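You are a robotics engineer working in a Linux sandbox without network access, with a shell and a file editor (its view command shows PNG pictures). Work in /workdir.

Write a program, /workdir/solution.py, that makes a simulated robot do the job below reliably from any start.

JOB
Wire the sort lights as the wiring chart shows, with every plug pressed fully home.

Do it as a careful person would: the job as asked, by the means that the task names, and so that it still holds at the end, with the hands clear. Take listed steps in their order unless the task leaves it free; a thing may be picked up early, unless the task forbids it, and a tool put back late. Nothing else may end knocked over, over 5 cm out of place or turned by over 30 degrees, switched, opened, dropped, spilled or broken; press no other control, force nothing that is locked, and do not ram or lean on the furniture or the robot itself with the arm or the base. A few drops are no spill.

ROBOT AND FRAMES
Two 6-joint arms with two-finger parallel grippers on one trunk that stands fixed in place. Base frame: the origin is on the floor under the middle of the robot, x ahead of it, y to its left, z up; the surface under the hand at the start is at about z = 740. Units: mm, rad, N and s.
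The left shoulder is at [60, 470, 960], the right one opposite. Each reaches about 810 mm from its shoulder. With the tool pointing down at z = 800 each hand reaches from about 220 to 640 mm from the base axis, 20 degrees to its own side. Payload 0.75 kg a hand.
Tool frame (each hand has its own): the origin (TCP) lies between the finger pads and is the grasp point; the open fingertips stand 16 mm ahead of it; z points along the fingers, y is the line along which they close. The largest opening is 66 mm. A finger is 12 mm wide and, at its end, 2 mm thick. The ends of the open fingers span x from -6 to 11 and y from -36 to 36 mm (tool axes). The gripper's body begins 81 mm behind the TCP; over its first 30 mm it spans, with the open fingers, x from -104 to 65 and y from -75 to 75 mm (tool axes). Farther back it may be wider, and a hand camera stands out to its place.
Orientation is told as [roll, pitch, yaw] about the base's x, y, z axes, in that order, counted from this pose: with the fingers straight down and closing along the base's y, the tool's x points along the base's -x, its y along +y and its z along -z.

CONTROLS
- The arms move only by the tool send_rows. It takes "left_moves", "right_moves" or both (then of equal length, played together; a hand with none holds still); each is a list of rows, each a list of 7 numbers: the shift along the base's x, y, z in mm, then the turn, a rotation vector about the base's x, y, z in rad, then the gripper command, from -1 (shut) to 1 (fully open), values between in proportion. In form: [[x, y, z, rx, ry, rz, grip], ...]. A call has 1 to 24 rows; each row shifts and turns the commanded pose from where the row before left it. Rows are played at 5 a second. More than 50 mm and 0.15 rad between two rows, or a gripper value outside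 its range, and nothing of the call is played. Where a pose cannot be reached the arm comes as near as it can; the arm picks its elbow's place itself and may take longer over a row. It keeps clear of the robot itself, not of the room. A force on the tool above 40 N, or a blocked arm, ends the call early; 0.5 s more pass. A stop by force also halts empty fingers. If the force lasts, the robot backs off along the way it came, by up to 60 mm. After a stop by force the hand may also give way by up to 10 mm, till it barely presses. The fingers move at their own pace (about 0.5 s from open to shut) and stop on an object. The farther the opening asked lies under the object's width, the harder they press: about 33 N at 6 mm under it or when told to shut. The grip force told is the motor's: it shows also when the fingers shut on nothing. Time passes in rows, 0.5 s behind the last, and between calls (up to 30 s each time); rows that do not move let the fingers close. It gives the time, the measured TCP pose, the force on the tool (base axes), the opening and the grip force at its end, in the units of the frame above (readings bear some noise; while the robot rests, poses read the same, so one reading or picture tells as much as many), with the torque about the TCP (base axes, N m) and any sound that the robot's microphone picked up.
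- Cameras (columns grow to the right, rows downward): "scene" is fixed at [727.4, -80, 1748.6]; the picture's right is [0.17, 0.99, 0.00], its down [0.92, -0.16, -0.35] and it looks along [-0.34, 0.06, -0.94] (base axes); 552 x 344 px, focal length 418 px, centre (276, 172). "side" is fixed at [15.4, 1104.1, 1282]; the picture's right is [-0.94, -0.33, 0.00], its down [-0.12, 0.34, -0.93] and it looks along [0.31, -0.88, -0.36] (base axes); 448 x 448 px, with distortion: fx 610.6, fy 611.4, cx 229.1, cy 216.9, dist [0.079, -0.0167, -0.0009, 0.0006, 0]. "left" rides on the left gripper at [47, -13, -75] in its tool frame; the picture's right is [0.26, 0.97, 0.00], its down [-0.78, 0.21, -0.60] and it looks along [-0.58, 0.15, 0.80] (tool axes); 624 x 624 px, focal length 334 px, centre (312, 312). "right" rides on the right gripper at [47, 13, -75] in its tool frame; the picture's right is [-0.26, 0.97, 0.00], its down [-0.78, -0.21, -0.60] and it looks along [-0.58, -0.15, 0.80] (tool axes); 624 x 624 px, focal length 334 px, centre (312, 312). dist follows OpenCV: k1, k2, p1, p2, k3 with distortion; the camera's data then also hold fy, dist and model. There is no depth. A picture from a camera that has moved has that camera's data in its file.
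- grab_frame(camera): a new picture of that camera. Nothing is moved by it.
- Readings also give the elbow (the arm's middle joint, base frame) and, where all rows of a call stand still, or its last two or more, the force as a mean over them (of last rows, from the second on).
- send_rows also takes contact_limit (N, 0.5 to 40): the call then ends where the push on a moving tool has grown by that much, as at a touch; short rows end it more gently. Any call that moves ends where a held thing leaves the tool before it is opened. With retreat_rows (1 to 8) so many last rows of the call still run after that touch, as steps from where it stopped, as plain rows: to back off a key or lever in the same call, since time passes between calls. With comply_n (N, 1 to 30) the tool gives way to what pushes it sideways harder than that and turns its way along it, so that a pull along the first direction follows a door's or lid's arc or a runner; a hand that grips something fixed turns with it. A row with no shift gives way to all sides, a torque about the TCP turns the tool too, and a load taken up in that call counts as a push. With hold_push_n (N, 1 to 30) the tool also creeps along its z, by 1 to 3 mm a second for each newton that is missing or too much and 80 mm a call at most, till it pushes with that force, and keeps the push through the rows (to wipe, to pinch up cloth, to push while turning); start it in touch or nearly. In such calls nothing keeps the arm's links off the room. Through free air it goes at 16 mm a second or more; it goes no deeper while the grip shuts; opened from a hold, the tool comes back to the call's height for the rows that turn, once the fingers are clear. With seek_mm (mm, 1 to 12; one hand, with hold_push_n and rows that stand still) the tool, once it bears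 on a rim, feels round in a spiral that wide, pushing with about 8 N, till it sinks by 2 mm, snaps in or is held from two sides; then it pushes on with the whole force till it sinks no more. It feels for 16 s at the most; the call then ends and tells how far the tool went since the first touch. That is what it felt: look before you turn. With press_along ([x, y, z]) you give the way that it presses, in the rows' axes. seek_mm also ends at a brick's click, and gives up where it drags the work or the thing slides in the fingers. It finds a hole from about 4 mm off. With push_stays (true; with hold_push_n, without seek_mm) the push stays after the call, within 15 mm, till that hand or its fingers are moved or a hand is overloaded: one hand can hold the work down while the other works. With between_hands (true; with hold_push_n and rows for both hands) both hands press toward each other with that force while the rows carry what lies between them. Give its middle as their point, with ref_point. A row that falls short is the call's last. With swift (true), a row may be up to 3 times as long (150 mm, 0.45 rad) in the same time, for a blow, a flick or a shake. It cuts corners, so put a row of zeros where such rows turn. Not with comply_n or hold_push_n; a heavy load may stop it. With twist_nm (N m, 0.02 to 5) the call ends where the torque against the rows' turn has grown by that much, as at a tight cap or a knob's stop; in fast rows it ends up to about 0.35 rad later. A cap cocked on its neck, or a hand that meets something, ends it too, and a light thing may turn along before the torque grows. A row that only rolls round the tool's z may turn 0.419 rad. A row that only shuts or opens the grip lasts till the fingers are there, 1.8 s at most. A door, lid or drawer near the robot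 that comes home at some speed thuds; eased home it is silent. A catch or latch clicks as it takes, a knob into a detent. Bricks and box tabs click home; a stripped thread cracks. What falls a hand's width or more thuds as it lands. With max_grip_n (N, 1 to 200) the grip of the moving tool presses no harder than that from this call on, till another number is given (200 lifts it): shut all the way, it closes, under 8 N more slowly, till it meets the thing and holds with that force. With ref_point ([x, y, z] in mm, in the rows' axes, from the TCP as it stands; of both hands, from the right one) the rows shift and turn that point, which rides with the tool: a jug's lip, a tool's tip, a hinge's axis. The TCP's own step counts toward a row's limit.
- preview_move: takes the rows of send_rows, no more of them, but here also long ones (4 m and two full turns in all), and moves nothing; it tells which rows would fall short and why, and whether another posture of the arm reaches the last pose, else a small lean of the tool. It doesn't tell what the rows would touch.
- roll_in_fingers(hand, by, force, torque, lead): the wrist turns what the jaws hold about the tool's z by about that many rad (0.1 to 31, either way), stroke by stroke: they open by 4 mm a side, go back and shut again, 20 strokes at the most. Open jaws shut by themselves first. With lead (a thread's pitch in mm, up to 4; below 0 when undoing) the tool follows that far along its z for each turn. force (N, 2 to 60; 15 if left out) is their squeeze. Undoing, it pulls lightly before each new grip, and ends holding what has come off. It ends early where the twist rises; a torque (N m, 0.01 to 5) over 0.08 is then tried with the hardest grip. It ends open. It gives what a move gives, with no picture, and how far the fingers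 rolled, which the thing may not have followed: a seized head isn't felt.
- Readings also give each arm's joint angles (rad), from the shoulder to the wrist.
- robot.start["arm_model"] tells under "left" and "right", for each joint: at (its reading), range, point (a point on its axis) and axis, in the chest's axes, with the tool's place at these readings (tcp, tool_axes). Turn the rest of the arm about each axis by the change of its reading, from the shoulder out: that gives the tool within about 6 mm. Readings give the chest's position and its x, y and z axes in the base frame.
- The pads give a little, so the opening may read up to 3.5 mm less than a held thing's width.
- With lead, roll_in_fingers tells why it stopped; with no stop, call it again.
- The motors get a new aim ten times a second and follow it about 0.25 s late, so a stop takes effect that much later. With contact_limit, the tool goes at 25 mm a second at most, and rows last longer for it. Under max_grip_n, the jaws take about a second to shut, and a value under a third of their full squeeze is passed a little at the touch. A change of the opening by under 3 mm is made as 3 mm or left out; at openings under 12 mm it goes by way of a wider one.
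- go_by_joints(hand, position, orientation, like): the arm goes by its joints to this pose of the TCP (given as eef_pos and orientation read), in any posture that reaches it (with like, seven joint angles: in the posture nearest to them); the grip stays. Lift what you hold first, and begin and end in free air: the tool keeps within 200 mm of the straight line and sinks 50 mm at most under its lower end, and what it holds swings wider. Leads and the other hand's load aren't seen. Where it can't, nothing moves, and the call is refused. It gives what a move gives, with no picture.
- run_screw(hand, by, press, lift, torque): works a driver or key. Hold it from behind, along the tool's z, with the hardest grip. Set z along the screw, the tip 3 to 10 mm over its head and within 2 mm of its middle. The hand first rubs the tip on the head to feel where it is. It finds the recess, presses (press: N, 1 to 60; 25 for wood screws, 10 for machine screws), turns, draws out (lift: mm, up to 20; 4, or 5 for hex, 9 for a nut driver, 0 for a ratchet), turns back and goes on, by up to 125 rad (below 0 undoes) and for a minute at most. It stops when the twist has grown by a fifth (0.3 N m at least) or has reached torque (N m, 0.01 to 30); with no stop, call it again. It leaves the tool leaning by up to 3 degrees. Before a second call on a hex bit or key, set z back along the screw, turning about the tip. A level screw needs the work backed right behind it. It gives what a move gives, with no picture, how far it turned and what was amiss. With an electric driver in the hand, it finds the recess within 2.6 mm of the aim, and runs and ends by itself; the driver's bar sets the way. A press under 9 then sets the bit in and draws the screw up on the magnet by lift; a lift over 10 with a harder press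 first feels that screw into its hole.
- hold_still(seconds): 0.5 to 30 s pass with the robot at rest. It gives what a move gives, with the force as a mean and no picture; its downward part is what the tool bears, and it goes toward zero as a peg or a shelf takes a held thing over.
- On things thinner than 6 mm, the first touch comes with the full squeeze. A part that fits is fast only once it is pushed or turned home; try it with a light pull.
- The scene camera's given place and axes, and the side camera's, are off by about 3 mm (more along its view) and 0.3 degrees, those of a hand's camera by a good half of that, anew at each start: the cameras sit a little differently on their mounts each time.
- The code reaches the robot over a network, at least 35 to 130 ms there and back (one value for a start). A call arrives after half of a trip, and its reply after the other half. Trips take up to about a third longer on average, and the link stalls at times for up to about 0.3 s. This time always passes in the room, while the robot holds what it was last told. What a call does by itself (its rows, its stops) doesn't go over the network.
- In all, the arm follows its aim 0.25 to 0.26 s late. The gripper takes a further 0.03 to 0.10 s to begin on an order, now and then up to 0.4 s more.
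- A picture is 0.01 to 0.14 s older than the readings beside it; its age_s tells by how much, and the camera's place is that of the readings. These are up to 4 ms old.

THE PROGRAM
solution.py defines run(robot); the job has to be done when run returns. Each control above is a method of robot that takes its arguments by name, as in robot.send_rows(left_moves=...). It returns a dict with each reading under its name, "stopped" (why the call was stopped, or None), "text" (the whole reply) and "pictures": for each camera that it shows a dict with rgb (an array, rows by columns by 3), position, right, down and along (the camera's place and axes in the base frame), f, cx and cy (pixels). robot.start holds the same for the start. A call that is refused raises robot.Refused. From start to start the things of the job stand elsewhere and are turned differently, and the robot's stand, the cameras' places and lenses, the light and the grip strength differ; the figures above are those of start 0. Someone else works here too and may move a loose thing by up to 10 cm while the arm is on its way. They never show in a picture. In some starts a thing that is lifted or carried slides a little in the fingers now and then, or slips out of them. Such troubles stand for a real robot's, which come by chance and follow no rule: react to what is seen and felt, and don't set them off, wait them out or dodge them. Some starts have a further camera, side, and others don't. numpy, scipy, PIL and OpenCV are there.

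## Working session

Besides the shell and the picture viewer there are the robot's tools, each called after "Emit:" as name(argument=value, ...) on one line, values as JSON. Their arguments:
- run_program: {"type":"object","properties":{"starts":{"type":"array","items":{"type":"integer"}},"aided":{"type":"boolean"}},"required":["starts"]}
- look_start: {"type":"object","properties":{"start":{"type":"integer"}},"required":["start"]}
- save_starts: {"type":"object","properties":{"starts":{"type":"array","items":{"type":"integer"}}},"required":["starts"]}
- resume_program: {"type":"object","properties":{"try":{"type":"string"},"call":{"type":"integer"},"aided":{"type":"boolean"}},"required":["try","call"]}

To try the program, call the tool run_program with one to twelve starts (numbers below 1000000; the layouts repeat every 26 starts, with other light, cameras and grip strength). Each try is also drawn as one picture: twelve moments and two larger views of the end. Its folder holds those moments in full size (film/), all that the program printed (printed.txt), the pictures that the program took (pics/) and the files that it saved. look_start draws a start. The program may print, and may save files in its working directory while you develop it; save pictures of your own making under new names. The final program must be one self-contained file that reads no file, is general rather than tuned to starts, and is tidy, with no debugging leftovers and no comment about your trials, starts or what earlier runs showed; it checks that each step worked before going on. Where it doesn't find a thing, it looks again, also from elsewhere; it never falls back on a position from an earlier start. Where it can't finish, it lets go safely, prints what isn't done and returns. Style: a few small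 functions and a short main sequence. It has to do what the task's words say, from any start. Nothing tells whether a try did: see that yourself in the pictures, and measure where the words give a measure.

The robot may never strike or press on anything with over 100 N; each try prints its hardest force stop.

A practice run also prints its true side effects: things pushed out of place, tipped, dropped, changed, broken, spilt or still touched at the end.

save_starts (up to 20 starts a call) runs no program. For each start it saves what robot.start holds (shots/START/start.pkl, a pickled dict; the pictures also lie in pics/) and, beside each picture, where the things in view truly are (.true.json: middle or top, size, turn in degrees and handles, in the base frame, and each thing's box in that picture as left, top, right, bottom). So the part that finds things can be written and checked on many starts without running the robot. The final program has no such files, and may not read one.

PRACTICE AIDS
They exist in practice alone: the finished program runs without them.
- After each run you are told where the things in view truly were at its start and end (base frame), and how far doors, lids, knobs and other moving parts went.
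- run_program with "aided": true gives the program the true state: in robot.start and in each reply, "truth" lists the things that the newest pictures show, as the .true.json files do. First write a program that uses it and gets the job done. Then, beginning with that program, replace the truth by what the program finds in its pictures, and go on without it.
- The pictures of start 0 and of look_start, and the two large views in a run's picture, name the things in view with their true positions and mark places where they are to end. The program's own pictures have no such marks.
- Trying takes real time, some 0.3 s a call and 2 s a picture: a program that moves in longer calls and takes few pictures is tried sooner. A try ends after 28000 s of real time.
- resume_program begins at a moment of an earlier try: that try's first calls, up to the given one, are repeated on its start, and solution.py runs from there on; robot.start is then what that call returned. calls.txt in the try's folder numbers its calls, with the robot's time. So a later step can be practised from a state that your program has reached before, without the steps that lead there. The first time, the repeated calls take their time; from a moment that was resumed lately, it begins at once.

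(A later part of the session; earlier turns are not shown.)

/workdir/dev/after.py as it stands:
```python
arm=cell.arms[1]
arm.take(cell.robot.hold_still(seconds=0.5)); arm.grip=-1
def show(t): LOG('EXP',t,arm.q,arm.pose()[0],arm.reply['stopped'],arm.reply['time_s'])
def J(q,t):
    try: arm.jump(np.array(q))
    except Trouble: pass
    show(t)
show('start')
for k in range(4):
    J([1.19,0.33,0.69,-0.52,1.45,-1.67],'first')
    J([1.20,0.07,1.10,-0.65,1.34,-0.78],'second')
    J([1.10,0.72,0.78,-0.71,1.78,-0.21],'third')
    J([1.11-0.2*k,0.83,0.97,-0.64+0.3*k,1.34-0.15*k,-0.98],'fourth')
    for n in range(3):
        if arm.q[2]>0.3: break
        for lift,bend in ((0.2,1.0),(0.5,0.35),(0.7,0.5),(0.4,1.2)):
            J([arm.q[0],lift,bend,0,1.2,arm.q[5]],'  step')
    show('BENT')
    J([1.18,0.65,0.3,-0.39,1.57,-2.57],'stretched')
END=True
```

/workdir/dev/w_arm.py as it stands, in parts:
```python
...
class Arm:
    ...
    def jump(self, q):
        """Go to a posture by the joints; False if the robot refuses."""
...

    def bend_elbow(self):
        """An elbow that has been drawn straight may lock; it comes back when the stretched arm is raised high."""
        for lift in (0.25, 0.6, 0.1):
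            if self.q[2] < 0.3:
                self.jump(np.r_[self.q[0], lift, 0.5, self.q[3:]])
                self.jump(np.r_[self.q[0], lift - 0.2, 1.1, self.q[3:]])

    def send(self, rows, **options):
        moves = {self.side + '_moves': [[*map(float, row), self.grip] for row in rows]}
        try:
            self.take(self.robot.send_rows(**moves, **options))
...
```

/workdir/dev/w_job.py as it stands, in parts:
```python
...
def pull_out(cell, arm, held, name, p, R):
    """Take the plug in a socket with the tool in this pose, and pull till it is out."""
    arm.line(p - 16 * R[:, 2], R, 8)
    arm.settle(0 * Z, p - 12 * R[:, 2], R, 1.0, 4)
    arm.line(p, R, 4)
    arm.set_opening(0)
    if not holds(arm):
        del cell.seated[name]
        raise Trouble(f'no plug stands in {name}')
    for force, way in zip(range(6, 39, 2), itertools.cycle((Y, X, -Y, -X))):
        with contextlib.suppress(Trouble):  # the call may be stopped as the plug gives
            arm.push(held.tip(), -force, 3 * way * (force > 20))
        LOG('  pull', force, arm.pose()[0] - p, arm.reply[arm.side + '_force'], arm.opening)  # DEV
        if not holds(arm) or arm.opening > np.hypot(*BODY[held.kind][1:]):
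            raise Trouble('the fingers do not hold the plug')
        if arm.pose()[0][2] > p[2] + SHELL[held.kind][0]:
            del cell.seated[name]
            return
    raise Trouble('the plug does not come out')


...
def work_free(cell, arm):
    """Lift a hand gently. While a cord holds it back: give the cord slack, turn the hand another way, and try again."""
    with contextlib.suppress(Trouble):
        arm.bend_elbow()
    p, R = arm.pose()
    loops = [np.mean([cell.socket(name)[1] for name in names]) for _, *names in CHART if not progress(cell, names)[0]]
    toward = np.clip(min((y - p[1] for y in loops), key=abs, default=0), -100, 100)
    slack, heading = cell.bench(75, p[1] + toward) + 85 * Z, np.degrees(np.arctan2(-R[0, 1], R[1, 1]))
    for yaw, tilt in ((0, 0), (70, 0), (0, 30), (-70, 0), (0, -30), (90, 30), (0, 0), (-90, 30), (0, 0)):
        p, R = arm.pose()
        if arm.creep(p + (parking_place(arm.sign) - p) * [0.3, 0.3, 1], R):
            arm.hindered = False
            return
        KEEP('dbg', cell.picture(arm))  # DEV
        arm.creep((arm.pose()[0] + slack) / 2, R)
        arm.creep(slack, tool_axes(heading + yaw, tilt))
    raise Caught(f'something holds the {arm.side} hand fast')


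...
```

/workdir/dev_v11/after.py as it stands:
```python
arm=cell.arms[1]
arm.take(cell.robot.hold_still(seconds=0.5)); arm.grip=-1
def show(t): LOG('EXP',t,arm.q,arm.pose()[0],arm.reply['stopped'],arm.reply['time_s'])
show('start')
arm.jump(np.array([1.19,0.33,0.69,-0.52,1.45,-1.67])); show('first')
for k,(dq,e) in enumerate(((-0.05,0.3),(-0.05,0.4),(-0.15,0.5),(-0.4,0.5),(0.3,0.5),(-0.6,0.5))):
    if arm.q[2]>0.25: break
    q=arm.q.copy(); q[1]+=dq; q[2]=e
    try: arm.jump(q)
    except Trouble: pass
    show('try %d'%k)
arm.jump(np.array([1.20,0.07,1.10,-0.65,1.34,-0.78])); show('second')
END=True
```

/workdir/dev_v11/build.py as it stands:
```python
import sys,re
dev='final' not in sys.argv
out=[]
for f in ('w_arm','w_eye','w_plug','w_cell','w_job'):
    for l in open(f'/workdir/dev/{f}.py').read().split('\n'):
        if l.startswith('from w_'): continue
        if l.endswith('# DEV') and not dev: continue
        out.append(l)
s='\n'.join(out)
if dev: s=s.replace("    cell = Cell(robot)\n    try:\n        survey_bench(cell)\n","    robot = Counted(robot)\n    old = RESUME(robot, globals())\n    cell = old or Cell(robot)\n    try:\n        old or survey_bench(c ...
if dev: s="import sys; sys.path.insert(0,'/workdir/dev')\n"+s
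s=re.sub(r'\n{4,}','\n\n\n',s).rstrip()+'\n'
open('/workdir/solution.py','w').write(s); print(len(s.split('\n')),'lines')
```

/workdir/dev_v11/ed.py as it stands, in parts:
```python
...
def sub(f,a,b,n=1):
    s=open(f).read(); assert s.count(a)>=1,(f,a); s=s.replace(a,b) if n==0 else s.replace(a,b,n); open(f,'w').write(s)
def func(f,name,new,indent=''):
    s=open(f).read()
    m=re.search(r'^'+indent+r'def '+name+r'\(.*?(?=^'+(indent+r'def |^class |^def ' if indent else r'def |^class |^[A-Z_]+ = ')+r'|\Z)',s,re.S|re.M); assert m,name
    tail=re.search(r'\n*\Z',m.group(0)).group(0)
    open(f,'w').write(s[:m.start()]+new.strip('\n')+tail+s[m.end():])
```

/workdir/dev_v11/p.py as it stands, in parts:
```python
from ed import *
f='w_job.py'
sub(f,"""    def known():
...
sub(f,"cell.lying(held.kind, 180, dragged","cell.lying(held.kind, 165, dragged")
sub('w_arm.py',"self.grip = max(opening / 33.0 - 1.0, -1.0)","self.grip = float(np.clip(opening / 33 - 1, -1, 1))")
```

```bash
cd /workdir/dev; cat > /tmp/e.py <<'E'
from ed import *
func('w_arm.py','bend_elbow','''
    def bend_elbow(self):
        """An elbow that was drawn straight may lock: raise the arm, stretch it, and fold it on the way down."""
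        for _ in range(3):
            if self.q[2] > 0.25:
                return
            for lift, bend in ((0.2, 1.0), (0.5, 0.35), (0.7, 0.5), (0.4, 1.2)):
                with contextlib.suppress(Trouble):
                    self.jump(np.array([self.q[0], lift, bend, 0, 1.2, self.q[5]]))
''','    ')
sub('w_job.py','''    with contextlib.suppress(Trouble):
        arm.bend_elbow()
''','''    arm.bend_elbow()
''')
E
PYTHONPATH=. python3 /tmp/e.py; rm -f after.py; cd ..; python3 dev/build.py final; awk 'length>120' solution.py; grep -n "DEV\|LOG\|KEEP\|CHECK\|describe" solution.py; python3 -m pyflakes solution.py 2>/dev/null; grep -n -A10 "def bend_elbow" solution.py; cat dev/w_eye.py
```

```text
1828 lines
193:    def bend_elbow(self):
194-        """An elbow that was drawn straight may lock: raise the arm, stretch it, and fold it on the way down."""
195-        for _ in range(3):
196-            if self.q[2] > 0.25:
197-                return
198-            for lift, bend in ((0.2, 1.0), (0.5, 0.35), (0.7, 0.5), (0.4, 1.2)):
199-                with contextlib.suppress(Trouble):
200-                    self.jump(np.array([self.q[0], lift, bend, 0, 1.2, self.q[5]]))
201-
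202-    def send(self, rows, **options):
203-        moves = {self.side + '_moves': [[*map(float, row), self.grip] for row in rows]}
from w_arm import *

# ---------------------------------------------------------------------------------------------------------------------
# Seeing the row of units; its measures are counted from the controller's middle socket

BENCH, TOP = 740.0, 782.0  # heights of the bench and of the units' tops
FRONT, BAND, BACK = -30.1, 33.8, 78.0  # x of the units' front edge, and of the coloured band behind the sockets
SLATE = (50, 62, 80)
UNITS = [  # y, width, colour of the band
    (229.9, 69.8, SLATE), (139.4, 80.2, SLATE), (0.0, 157.0, SLATE), (-142.8, 87.5, (170, 40, 40)),
    (-240.8, 87.5, (35, 65, 160)), (-338.9, 87.5, (190, 160, 20)), (-436.9, 87.5, (25, 100, 50)), (-525.8, 65.5, SLATE)]
SOCKETS = {  # y
    'POWER DC': 229.9, 'SCANNER DATA': 139.4, 'CONTROLLER DC': 50.6, 'CONTROLLER DATA': 0.0, 'CONTROLLER OUT': -50.6,
    'A IN': -120.8, 'A OUT': -164.8, 'B IN': -218.8, 'B OUT': -262.8, 'C IN': -316.9, 'C OUT': -360.9,
    'D IN': -414.9, 'D OUT': -458.9, 'BUZZER IN': -525.8}

# The outlines of the fingers in the left hand's picture, at openings of 66 and 16 mm.
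FINGERS_WIDE = np.array([[(0, 199), (209, 195), (211, 232), (-22, 624), (-22, 624)],
                         [(624, 340), (415, 254), (403, 285), (462, 624), (624, 624)]])
FINGERS_NARROW = np.array([[(0, 226), (296, 217), (294, 252), (172, 624), (0, 624)],
                           [(624, 344), (346, 234), (333, 268), (358, 624), (624, 624)]])


class View:
    """A picture, the pose of its camera, and the pixels that the fingers leave free."""

    def __init__(self, picture, side=None, opening=66.0):
        self.rgb, self.f = picture['rgb'].astype(np.float32), picture['f']
        self.centre = np.array([picture['cx'], picture['cy']]) - 0.5
        self.place = np.array(picture['position'], float)
        self.axes = Rotation.from_matrix(np.c_[picture['right'], picture['down'], picture['along']]).as_matrix()
        free = np.ones(self.rgb.shape[:2], np.uint8)
        if side:
            for finger in FINGERS_NARROW + (FINGERS_WIDE - FINGERS_NARROW) * (opening - 16) / 50:
                cv2.fillPoly(free, [finger.astype(np.int32)], 0)
        self.free = free[:, ::-1].copy() if side == 'right' else free
        self.masks, self.bench, self.change = {}, None, None

    def project(self, points, change=None):
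        place, axes = (self.place, self.axes) if change is None else self.moved(change)
        local = (points - place) @ axes
        return self.centre + self.f * local[..., :2] / np.maximum(local[..., 2:], 1.0)

    def moved(self, change):
        return self.place + change[:3], rot(change[3:]) @ self.axes

    def shows(self, points):
        """Which of these points are in plain sight, from not too far aside."""
        sights = points - self.place
        steep = -sights[..., 2] > np.hypot(sights[..., 0], sights[..., 1])
        return steep & (sample(self.free, self.project(points)) > 0)

    def on_plane(self, pixels, z):
        rays = np.c_[(pixels - self.centre) / self.f, np.ones(len(pixels))] @ self.axes.T
        return self.place + rays * (z - self.place[2]) / np.minimum(rays[:, 2:], -0.01)

    def from_above(self, image, xs, ys, z):
        """The image laid on a level plane (rows along x, columns along y), and where it is valid."""
        plane = np.stack([*np.meshgrid(xs, ys, indexing='ij'), np.full((len(xs), len(ys)), z)], -1)
        grid = self.project(plane).astype(np.float32)
        return cv2.remap(image, grid, None, cv2.INTER_LINEAR), cv2.remap(self.free, grid, None, cv2.INTER_NEAREST) > 0


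def sample(image, pixels):
    return map_coordinates(image, [pixels[..., 1], pixels[..., 0]], order=1, cval=0.0)


def blur(image, sigma):
    return cv2.GaussianBlur(image, (0, 0), sigma)


def segment(a, b, normal, count):
    share = (np.arange(count)[:, None] + 0.5) / count
    return a * (1 - share) + b * share, np.tile(normal, (count, 1))


def rectangle(middle, deep, wide, count):
    sides = [segment(middle + k * a * u / 2 - (b / 2 - 1) * v, middle + k * a * u / 2 + (b / 2 - 1) * v, k * u, count)
             for k in (1, -1) for a, u, b, v in ((deep, X, wide, Y), (wide, Y, deep, X))]
    return [np.vstack(part) for part in zip(*sides)]


def socket_outline(name):
    if name.endswith('DC'):
        angle = np.arange(12) * np.pi / 6
        normals = np.c_[np.cos(angle), np.sin(angle), 0 * angle]
        return 3.3 * normals + SOCKETS[name] * Y, normals
    return rectangle(SOCKETS[name] * Y, 5.8 if name.endswith('DATA') else 9.2, 13.2, 4)


def row_edges():
    """Points on the edges of sockets, display and units, and their normals, which point from dark to light."""
    parts = [socket_outline(name) for name in SOCKETS]
    points, normals = rectangle(58.2 * X, 25.1, 80.7, 6)
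    parts.append((points, -normals))
    for y, width, _ in UNITS:
        right, left = (y - width / 2 + 4) * Y, (y + width / 2 - 4) * Y
        parts.append(segment(BAND * X + right, BAND * X + left, -X, 14))
        parts.append(segment(FRONT * X + right, FRONT * X + left, X, 4))
        for k in (1, -1):
            side = (y + k * width / 2) * Y
            parts.append(segment((FRONT + 4) * X + side, (BAND - 3) * X + side, -k * Y, 4))
    return [np.vstack(part) for part in zip(*parts)]


def features(rgb):
    """Local contrast and two colour differences, none of which depends much on the light."""
    logs = np.log(rgb + 12)
    red, green, blue = logs.transpose(2, 0, 1)
    layers = np.dstack([logs.min(2), red - green, (red + green) / 2 - blue]).astype(np.float32)
    return np.clip(layers - blur(layers, 8), -0.5, 0.5)


def match_row(view, xs, ys):
    """How well the row of units fits with the middle of its controller at each of these places (2 mm apart)."""
    pattern = np.full((70, 440, 3), (70, 100, 85), np.float32)
    front, band, back = (round((x + 44) / 2) for x in (FRONT, BAND, BACK))
    for y, width, colour in UNITS:
        columns = slice(round((y - width / 2 + 590) / 2), round((y + width / 2 + 590) / 2))
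        pattern[front:band, columns], pattern[band:back, columns] = (160, 165, 175), colour
    for y in SOCKETS.values():
        cv2.circle(pattern, (round((y + 590) / 2), 22), 2, (20, 20, 20), -1)
    xs, ys = np.arange(xs[0] - 44, xs[-1] + 95, 2), np.arange(ys[0] - 590, ys[-1] + 289, 2)
    seen, valid = view.from_above(view.rgb, xs, ys, TOP)
    seen = features(np.where(valid[..., None], seen, seen[valid].mean(0) if valid.any() else 0)) * valid[..., None]
    return cv2.matchTemplate(seen, features(pattern), cv2.TM_CCORR)


def locate_row(pictures):
    """The middle of the controller, from the fixed camera and, less sharply, from the hands' cameras."""
    xs, ys, score = np.arange(420, 660, 2), np.arange(-100, 500, 2), 0
    for name, side, doubt in (('scene', None, 3), ('left', 'left', 9), ('right', 'right', 9)):
        match = match_row(View(pictures[name], side), xs, ys)
        score = score + blur(cv2.dilate(match, np.ones((doubt, doubt))), doubt / 2)
    i, j = np.unravel_index(score.argmax(), score.shape)
    return xs[i], ys[j]


def find_edges(view, image, pixels, normals, span, either_way=False):
    """Where the image rises most steeply along each normal within span pixels, and how steeply."""
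    steps = np.arange(-span, span + 0.1, 0.5)
    track = pixels[:, None] + steps[:, None] * normals[:, None]
    values = np.stack([sample(layer, track) for layer in np.atleast_3d(image).transpose(2, 0, 1)], -1)
    slope = values[:, 2:] - values[:, :-2]
    slope = np.linalg.norm(slope, axis=2) if either_way else slope[..., 0]
    best = np.clip(np.argmax(slope * np.exp(-0.7 * (steps[1:-1] / span) ** 2), 1), 1, slope.shape[1] - 2)
    a, b, c = (slope[np.arange(len(best)), best + k] for k in (-1, 0, 1))
    shift = steps[best + 1] + 0.5 * np.clip(0.5 * (a - c) / np.minimum(a - 2 * b + c, -1e-6), -1, 1)
    return shift, np.where(sample(view.free, track).min(1) > 0, b, 0.0)


def image_normals(view, points, normals, change):
    """Level edges in the picture: their pixels and normals."""
    pixels = view.project(points, change)
    along = view.project(points + np.cross(Z, normals), change) - pixels
    outward = view.project(points + normals, change) - pixels
    across = along[:, ::-1] * [-1, 1] / (np.linalg.norm(along, axis=1, keepdims=True) + 1e-9)
    return pixels, across * np.sign(np.sum(across * outward, 1, keepdims=True))


def fit_row(view, points, normals, prior, change):
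    """Correct the camera's pose till the edges fit; gives how many agree of how many, the change and its spread."""
    grey = blur(np.log(view.rgb.min(2) + 20), 0.8)
    shown = sample(view.free, view.project(points, change)) > 0
    points, normals, weight = points[shown], normals[shown], np.linalg.inv(prior)
    if len(points) < 30:
        return 0, len(points), change, prior
    for span in (12, 10, 8, 6, 5, 4, 3, 3):
        pixels, across = image_normals(view, points, normals, change)
        shift, strength = find_edges(view, grey, pixels, across, span)
        _, J = slopes(lambda c: np.sum((view.project(points, c) - pixels) * across, 1), change, [0.1] * 3 + [1e-4] * 3)
        step, clear = np.zeros(6), ramp(strength, 0, 0.12) ** 2
        for _ in range(4):
            trust = clear / (1 + ((shift - J @ step) / (span / 5)) ** 2) / (span / 2.5) ** 2
            spread = np.linalg.inv(J.T @ (J * trust[:, None]) + weight)
            step = spread @ (J.T @ (trust * shift) - weight @ change)
        change = change + step
    return int(np.sum((np.abs(shift - J @ step) < 1) & (strength > 0.05))), len(points), change, spread


class Survey:
    """A Kalman filter for the row's place and heading and, for each arm, the errors of joints, shoulder and camera."""
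    ARM_SPREAD = np.r_[np.radians([0.8, 0.5, 0.5, 2, 2, 2]), [1.5] * 3, [1.5] * 3, [0.003] * 3]
    PICTURE_SPREAD = np.r_[[0.8] * 3, [0.004] * 3]

    def __init__(self, x, y):
        self.state = np.r_[x, y, TOP, 0.0, np.zeros(30)]
        self.spread = np.diag(np.r_[8, 8, 0.5, 0.004, self.ARM_SPREAD, self.ARM_SPREAD] ** 2)
        self.edges = row_edges()

    def errors(self, sign, state=None):
        return (self.state if state is None else state)[4:].reshape(2, -1)[int(sign > 0)]

    def camera(self, state, sign, q, place, axes):
        """The true pose of a hand's camera that is read to have this one."""
        errors = self.errors(sign, state)
        (a, A, _), (b, B, _) = forward(sign, q), forward(sign, q + errors[:6])
        return b + errors[6:9] + B @ (A.T @ (place - a) + errors[9:12]), B @ rot(errors[12:]) @ A.T @ axes

    def point(self, offset):
        return self.state[:3] + offset @ rot(self.state[3] * Z).T

    def register(self, view, prior, filled):
        """The change of the view's pose that makes the row fit, and its spread; None if the row is not seen well."""
        points, normals = self.edges
        bare = np.ones(len(points), bool)
        for name in filled:
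            bare &= np.linalg.norm(points - SOCKETS[name] * Y, axis=1) > 12
        starts = [np.zeros(6)]
        if np.trace(prior[3:, 3:]) > 0.012 ** 2:
            near = np.arange(-30, 31, 2)
            match = match_row(view, self.state[0] + near, self.state[1] + near)
            i, j = np.unravel_index(match.argmax(), match.shape)
            starts.append(np.r_[-near[i], -near[j], np.zeros(4)])
        fits = [fit_row(view, self.point(points[bare]), normals[bare], prior, start) for start in starts]
        agree, shown, change, spread = max(fits, key=itemgetter(0))
        LOG('  row', agree, shown, float(change @ np.linalg.solve(prior, change)), change[:3], np.degrees(change[3:]))  # DEV
        if agree < max(25, 0.4 * shown) or change @ np.linalg.solve(prior, change) > 50:
            return None, None
        return change, spread

    def update(self, view, sign, q, filled):
        """Learn from a view and set its pose by the kinematics; gives what change of it the row still asks for."""
        def relative(state):
            place, axes = self.camera(state, *read)
            back = rot((self.state[3] - state[3]) * Z)
            return np.r_[self.state[:3] + back @ (place - state[:3]), turn_of(back @ axes @ view.axes.T)]

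        read = sign, q, view.place, view.axes
        view.place, view.axes = self.camera(self.state, *read)
        _, H = slopes(relative, self.state, 1e-4)
        prior = H @ self.spread @ H.T + np.diag(self.PICTURE_SPREAD ** 2)
        change, spread = self.register(view, prior, filled)
        if change is None:
            return None
        (place, axes), before = view.moved(change), self.state
        gain = self.spread @ H.T @ np.linalg.inv(prior)
        self.state, self.spread = self.state + gain @ change, self.spread - gain @ (prior - spread) @ gain.T
        view.place, view.axes = self.camera(self.state, *read)
        onward = rot((self.state[3] - before[3]) * Z)
        return np.r_[self.state[:3] + onward @ (place - before[:3]) - view.place, turn_of(onward @ axes @ view.axes.T)]
```

```bash
cd /workdir; cat dev/w_plug.py; cat dev/t_smoke.py | head -30
```

```text
from w_eye import *

# ---------------------------------------------------------------------------------------------------------------------
# Seeing the plugs

# Length, width and thickness of each kind of plug's body, and of its metal shell.
BODY = {'link': (28.0, 17.0, 14.0), 'scanner': (30.0, 18.0, 13.0), 'power': (30.0, 13.0, 13.0)}
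SHELL = {'link': (13.0, 11.7, 8.0), 'scanner': (9.0, 12.0, 4.5), 'power': (10.0, 5.5, 5.5)}
CORD = ((4, 3.2), (6, 2.9), (11, 2.2), (14, 2.2), (17, 2.2))  # distance behind the body, and radius there


class Plug:
    """The middle of a plug body's front face, and its axes: toward the tip, along its width, along its thickness."""

    def __init__(self, kind, place, axes, score=0.0, view=None):
        self.kind, self.place, self.axes, self.score, self.view = kind, place, axes, score, view

    def at(self, local):
        return self.place + local @ self.axes.T

    def moved(self, change):
        """The plug shifted, and turned about its middle, in its own axes."""
        pivot = -BODY[self.kind][0] / 2 * X
        axes = self.axes @ rot(change[3:6])
        return Plug(self.kind, self.at(pivot + change[:3]) - axes @ pivot, axes, self.score, self.view)

    def carried(self, p, R):
        return Plug(self.kind, p + R @ self.place, R @ self.axes, self.score)

    def middle(self):
        return self.at(-BODY[self.kind][0] / 2 * X)

    def tip(self):
        return self.at(SHELL[self.kind][0] * X)

    def level_axes(self):
        return rot(np.arctan2(self.axes[1, 0], self.axes[0, 0]) * Z)

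    def lowest(self):
        body = self.at((CORNERS - X) * BODY[self.kind] / 2 - 1.5 * CORNERS)
        shell = self.at((CORNERS + X) * SHELL[self.kind] / 2 - CORNERS)
        return min(body[:, 2].min() - 1.5, shell[:, 2].min() - 1)


def same_place(a, b, within):
    return np.linalg.norm((a.middle() - b.middle())[:2]) < within


def apart_from(plugs, others, within=15):
    """Those of these plugs that are at the place of none of the others."""
    return [plug for plug in plugs if not any(same_place(plug, other, within) for other in others)]


def bench_colour(view):
    logs = np.log(view.rgb[view.free > 0] + 6)
    return np.median(logs[(logs[:, 1] - logs[:, 0] > 0.12) & (logs[:, 1] > logs[:, 2] - 0.05)], 0)


def lead_mask(view, kind):
    """How much each pixel looks like a lead of this kind; colours are taken against the bench's green."""
    if kind in view.masks:
        return view.masks[kind]
    red, green, blue = (np.log(blur(view.rgb, 0.8) + 6) - view.bench).transpose(2, 0, 1)
    warm, cold = red - green - 0.23, blue - green - 0.12
    orange = ramp(-cold / np.maximum(warm, 0.05), 0.35, 0.65)
    if kind == 'link':
        mask = ramp(warm, 0.08, 0.32) * orange
    elif kind == 'power':
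        mask = ramp(warm, 0.2, 0.55) * (1 - orange)
    else:
        grey = ramp(warm + 0.6 * cold, -0.2, -0.08) * ramp(warm, 0.25, 0.1) * ramp(cold, 0.32, 0.18)
        mask = grey * ramp(green + 0.18 * view.axes[2, 2], 0.05, -0.2)  # faces seen from above are lit more brightly
    return view.masks.setdefault(kind, (mask * view.free).astype(np.float32))


def trace_cord(view, plug):
    """Pixels along the cord that leaves a plug, as far as it can be followed; it goes straight on at crossings."""
    mask, length = blur(lead_mask(view, plug.kind), 1.0), BODY[plug.kind][0]
    back, at = view.project(plug.at(np.outer([-length + 2, -length - 3], X)))
    step, heading, path = np.linalg.norm(at - back), np.arctan2(*(at - back)[::-1]), [at]
    turns = np.linspace(-0.7, 0.7, 21)
    for _ in range(70):
        ways = step * np.c_[np.cos(heading + turns), np.sin(heading + turns)]
        support = sample(mask, path[-1] + ways[:, None] * np.arange(0.5, 2.6, 0.5)[:, None]).mean(1)
        best = np.argmax(support - 0.4 * turns ** 2)
        if support[best] < 0.2:
            break
        heading += turns[best]
        path.append(path[-1] + ways[best])


def cord_behind(view, plug):
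    """The plug, turned end for end if a cord leaves only what was taken for its front."""
    turned = plug.moved(np.r_[0 * X, np.pi * Z])
    return turned if len(trace_cord(view, plug)) < 5 and len(trace_cord(view, turned)) > 11 else plug


def plug_pattern(kind, angle, pitch):
    """A filter for a body of the lead's colour with a cord behind it, and nothing such beside or before it."""
    length, width, thickness = BODY[kind]
    front = length / 2 + (7 if kind == 'scanner' else 0)
    a, b = np.meshgrid(*[np.arange(-22, 23) * pitch] * 2, indexing='ij')
    along, aside = a * np.cos(angle) + b * np.sin(angle), np.abs(b * np.cos(angle) - a * np.sin(angle))
    parts = ((1.0, (np.abs(along) < length / 2 - 1) & (aside < (width + thickness) / 4 - 1.5)),
             (-0.7, (np.abs(along) < length / 2) & (aside > width / 2 + 3) & (aside < width / 2 + 9)),
             (-0.35, (along > front + 3) & (along < front + 13) & (aside < 4)),
             (-0.35, (along < -length / 2 - 4) & (along > -length / 2 - 12) & (aside > 6) & (aside < 11)),
             (0.35, (along < -length / 2 - 2) & (along > -length / 2 - 18) & (aside < 2.5)))
    return sum(weight * part / part.sum() for weight, part in parts).astype(np.float32)


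def spot_plugs(view, kind, xs, ys):
    """The plugs of one kind that lie about level on this part of the bench."""
    z, length, angles = BENCH + 9, BODY[kind][0], np.radians(np.arange(0, 360, 10))
    mask, valid = view.from_above(lead_mask(view, kind) ** 2, xs, ys, z)
    scores = np.array([cv2.filter2D(mask, -1, plug_pattern(kind, angle, xs[1] - xs[0])) for angle in angles])
    best, found = scores.max(0) * cv2.erode(valid.astype(np.uint8), np.ones((19, 19))), []
    while best.max() > 0.92 and len(found) < 12:
        i, j = np.unravel_index(best.argmax(), best.shape)
        axes = rot(angles[scores[:, i, j].argmax()] * Z)
        place = np.array([xs[i], ys[j], z]) + axes[:, 0] * length / 2
        found.append(cord_behind(view, Plug(kind, place, axes, float(best[i, j]), view)))
        for x, y, _ in found[-1].at(np.outer([-10, -length, -length - 12], X)):
            best[np.hypot(*np.meshgrid(xs - x, ys - y, indexing='ij')) < 13] = 0
    return found


def box_outline(view, plug, corners, radius):
    """Points (in the plug's axes), picture normals and radii on the outline of a rounded box; and its hull."""
    pixels = view.project(plug.at(corners))
    hull = cv2.convexHull(pixels.astype(np.float32), returnPoints=False).ravel()
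    found = []
    for i, j in zip(hull, np.roll(hull, 1)):
        along = pixels[j] - pixels[i]
        if np.linalg.norm(along) > 5:
            normal = unit(along[::-1] * [-1, 1])
            normal *= np.sign(normal @ (pixels[i] - pixels.mean(0)))
            shares = np.linspace(0.06, 0.94, int(np.clip(np.linalg.norm(along) / 4, 3, 14)))
            found += [(corners[i] + t * (corners[j] - corners[i]), normal, radius) for t in shares]
    return found, pixels[hull].astype(np.float32)


def outline(view, plug):
    """Outline points, normals and radii of body, cord and shell, and which of them belong to the shell."""
    def unhidden(parts):
        margin = 1.6 * view.f / np.linalg.norm(plug.place - view.place) + 2
        return [part for part in parts
                if cv2.pointPolygonTest(hull, view.project(plug.at(part[0])).tolist(), True) < -margin]

    body, shell = np.array(BODY[plug.kind]), np.array(SHELL[plug.kind])
    found, hull = box_outline(view, plug, (CORNERS - X) * body / 2 - 1.6 * CORNERS, 1.6)
    ends = view.project(plug.at(np.array([0 * X, -body[0] * X])))
    normal = unit((ends[1] - ends[0])[::-1] * [-1, 1] + 1e-6)
    found += unhidden((-(body[0] + back) * X, k * normal, radius) for back, radius in CORD for k in (1, -1))
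    if plug.kind == 'power':
        metal = [(ahead * X, k * normal, shell[1] / 2) for ahead in np.linspace(2, 8, 5) for k in (1, -1)]
    else:
        metal = box_outline(view, plug, (CORNERS + X) * (shell - 1.5 * X) / 2 - 0.2 * CORNERS, 0.2)[0]
        metal = [part for part in metal if abs(part[1] @ normal) > 0.7]
    points, normals, radii = map(np.array, zip(*found, *unhidden(metal)))
    return points, normals, radii, np.arange(len(points)) >= len(found)


class Silhouette:
    """A plug's outline in one view, and the edges that the picture has near it."""

    def __init__(self, view, plug):
        self.view, self.scale = view, view.f / np.linalg.norm(plug.place - view.place)
        self.mask, self.colour = -blur(lead_mask(view, plug.kind), 0.7), blur(np.sqrt(view.rgb), 0.7)

    def pixels(self, plug, sway):
        points = plug.at(self.points)
        radii = self.radii * self.view.f / np.linalg.norm(points - self.view.place, axis=1)
        return self.view.project(points) + self.normals * radii[:, None] + sway

    def search(self, plug, sway, span):
        """Find the edges of the lead's colour within span mm; with no span, any edge that is very near."""
        self.points, self.normals, self.radii, metal = outline(self.view, plug)
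        pixels = self.pixels(plug, sway)
        if span:
            shift, strength = find_edges(self.view, self.mask, pixels, self.normals, max(round(span * self.scale), 3))
            self.trust = ramp(strength, 0, 0.15) ** 2 * ~metal
        else:
            shift, strength = find_edges(self.view, self.colour, pixels, self.normals, 2.5, True)
            self.trust = ramp(strength, 0, 0.5) ** 2
        self.edges = pixels + shift[:, None] * self.normals
        self.width = np.full(len(shift), max(span * self.scale / 3, 0.6))

    def misfit(self, plug, sway):
        return np.sum((self.pixels(plug, sway) - self.edges) * self.normals, 1)


def fit_plug(views, start, doubts):
    """Fit a plug's outline to its pictures, of which all but the last may sway a little; the last gives the score.

    doubts(plug) tells how far a pose goes against what is known besides, in standard deviations.
    """
    def misfit(x):
        plug, pairs = start.moved(x), list(zip(shapes, x[6:].reshape(-1, 2)))
        sways = [sway / (shape.scale * (0.01 if shape is shapes[-1] else 1.5)) for shape, sway in pairs]
        return np.concatenate([shape.misfit(plug, sway) for shape, sway in pairs] + [doubts(plug)] + sways)

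    shapes, x = [Silhouette(view, start) for view in views], np.zeros(6 + 2 * len(views))
    damping = np.diag(np.r_[[0.01] * 3, [10] * 3, np.zeros(len(x) - 6)])
    for span in (5.0, 4.0, 3.0, 2.0, 1.4, 0.0, 0.0):
        for shape, sway in zip(shapes, x[6:].reshape(-1, 2)):
            shape.search(start.moved(x), sway, span)
        trust, width = np.concatenate([(shape.trust, shape.width) for shape in shapes], 1)
        miss, J = slopes(misfit, x, 1e-3)
        step = np.zeros(len(x))
        for _ in range(4):
            left = (miss + J @ step)[:len(trust)]
            weight = np.r_[trust / (1 + (left / width) ** 2) / (1.5 * width) ** 2, np.ones(len(miss) - len(trust))]
            step = -np.linalg.solve(J.T @ (J * weight[:, None]) + damping, J.T @ (weight * miss))
        x = x + step
    plug, agreement = start.moved(x), np.sqrt(trust) * np.exp(-(left / 0.9) ** 2)
    plug.score = float(agreement[-len(shapes[-1].trust):].mean() - 0.003 * np.sum(np.square(doubts(plug))))
    plug.view = views[-1]
    return plug


def fit_lying(views, seen):
    """The full pose of a plug that rests on the bench: flat or on its side, level or with its tip down."""
    def doubts(plug):
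        return [(plug.lowest() - BENCH) / 2.0, plug.axes[2, 0] / 0.3, plug.axes[2, 1] * plug.axes[2, 2] / 0.2]

    sight, fits = unit(seen.middle() - views[0].place), []
    rolls = (0.0,) if seen.kind == 'power' else (0.0, np.pi / 2)
    backs = (0, 6) if seen.kind == 'scanner' else (0,)  # the shell of a grey plug may have been taken for its body
    for roll, pitch, back in itertools.product(rolls, (0.0, 0.35), backs):
        start = Plug(seen.kind, 0 * X, seen.level_axes() @ rot(pitch * Y) @ rot(roll * X))
        start.place = seen.middle() - start.middle() - back * seen.axes[:, 0]
        start.place = start.place + sight * (BENCH - start.lowest()) / sight[2]
        fits.append(fit_plug(views, start, doubts))
    LOG('  lying', *[f'{p.score:.2f} {p.middle()[2]:.0f} {describe(p).round()}' for p in fits])  # DEV
    return max(fits, key=lambda plug: plug.score - 0.05 * abs(plug.axes[2, 1]))


def fit_near(view, expected, spread, starts):
    """The pose of a plug that is expected here; spread is in its own axes, starts are changes to try from."""
    def doubts(plug):
        return np.r_[(plug.middle() - expected.middle()) @ expected.axes, turn_of(expected.axes.T @ plug.axes)] / spread

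    return max((fit_plug([view], expected.moved(np.array(start, float)), doubts) for start in starts), key=SCORE)


def describe(plug):  # DEV
    return np.degrees([np.arctan2(plug.axes[1, 0], plug.axes[0, 0]), -np.arcsin(plug.axes[2, 0]), np.arctan2(plug.axes[2, 1], plug.axes[2, 2])])  # DEV
import os; os.environ['OFFLINE']='1'
import ast,sys
src=open('/workdir/solution.py').read(); ast.parse(src)
import subprocess
print(subprocess.run([sys.executable,'-m','pyflakes','/workdir/solution.py'],capture_output=True,text=True).stdout[:600])
```

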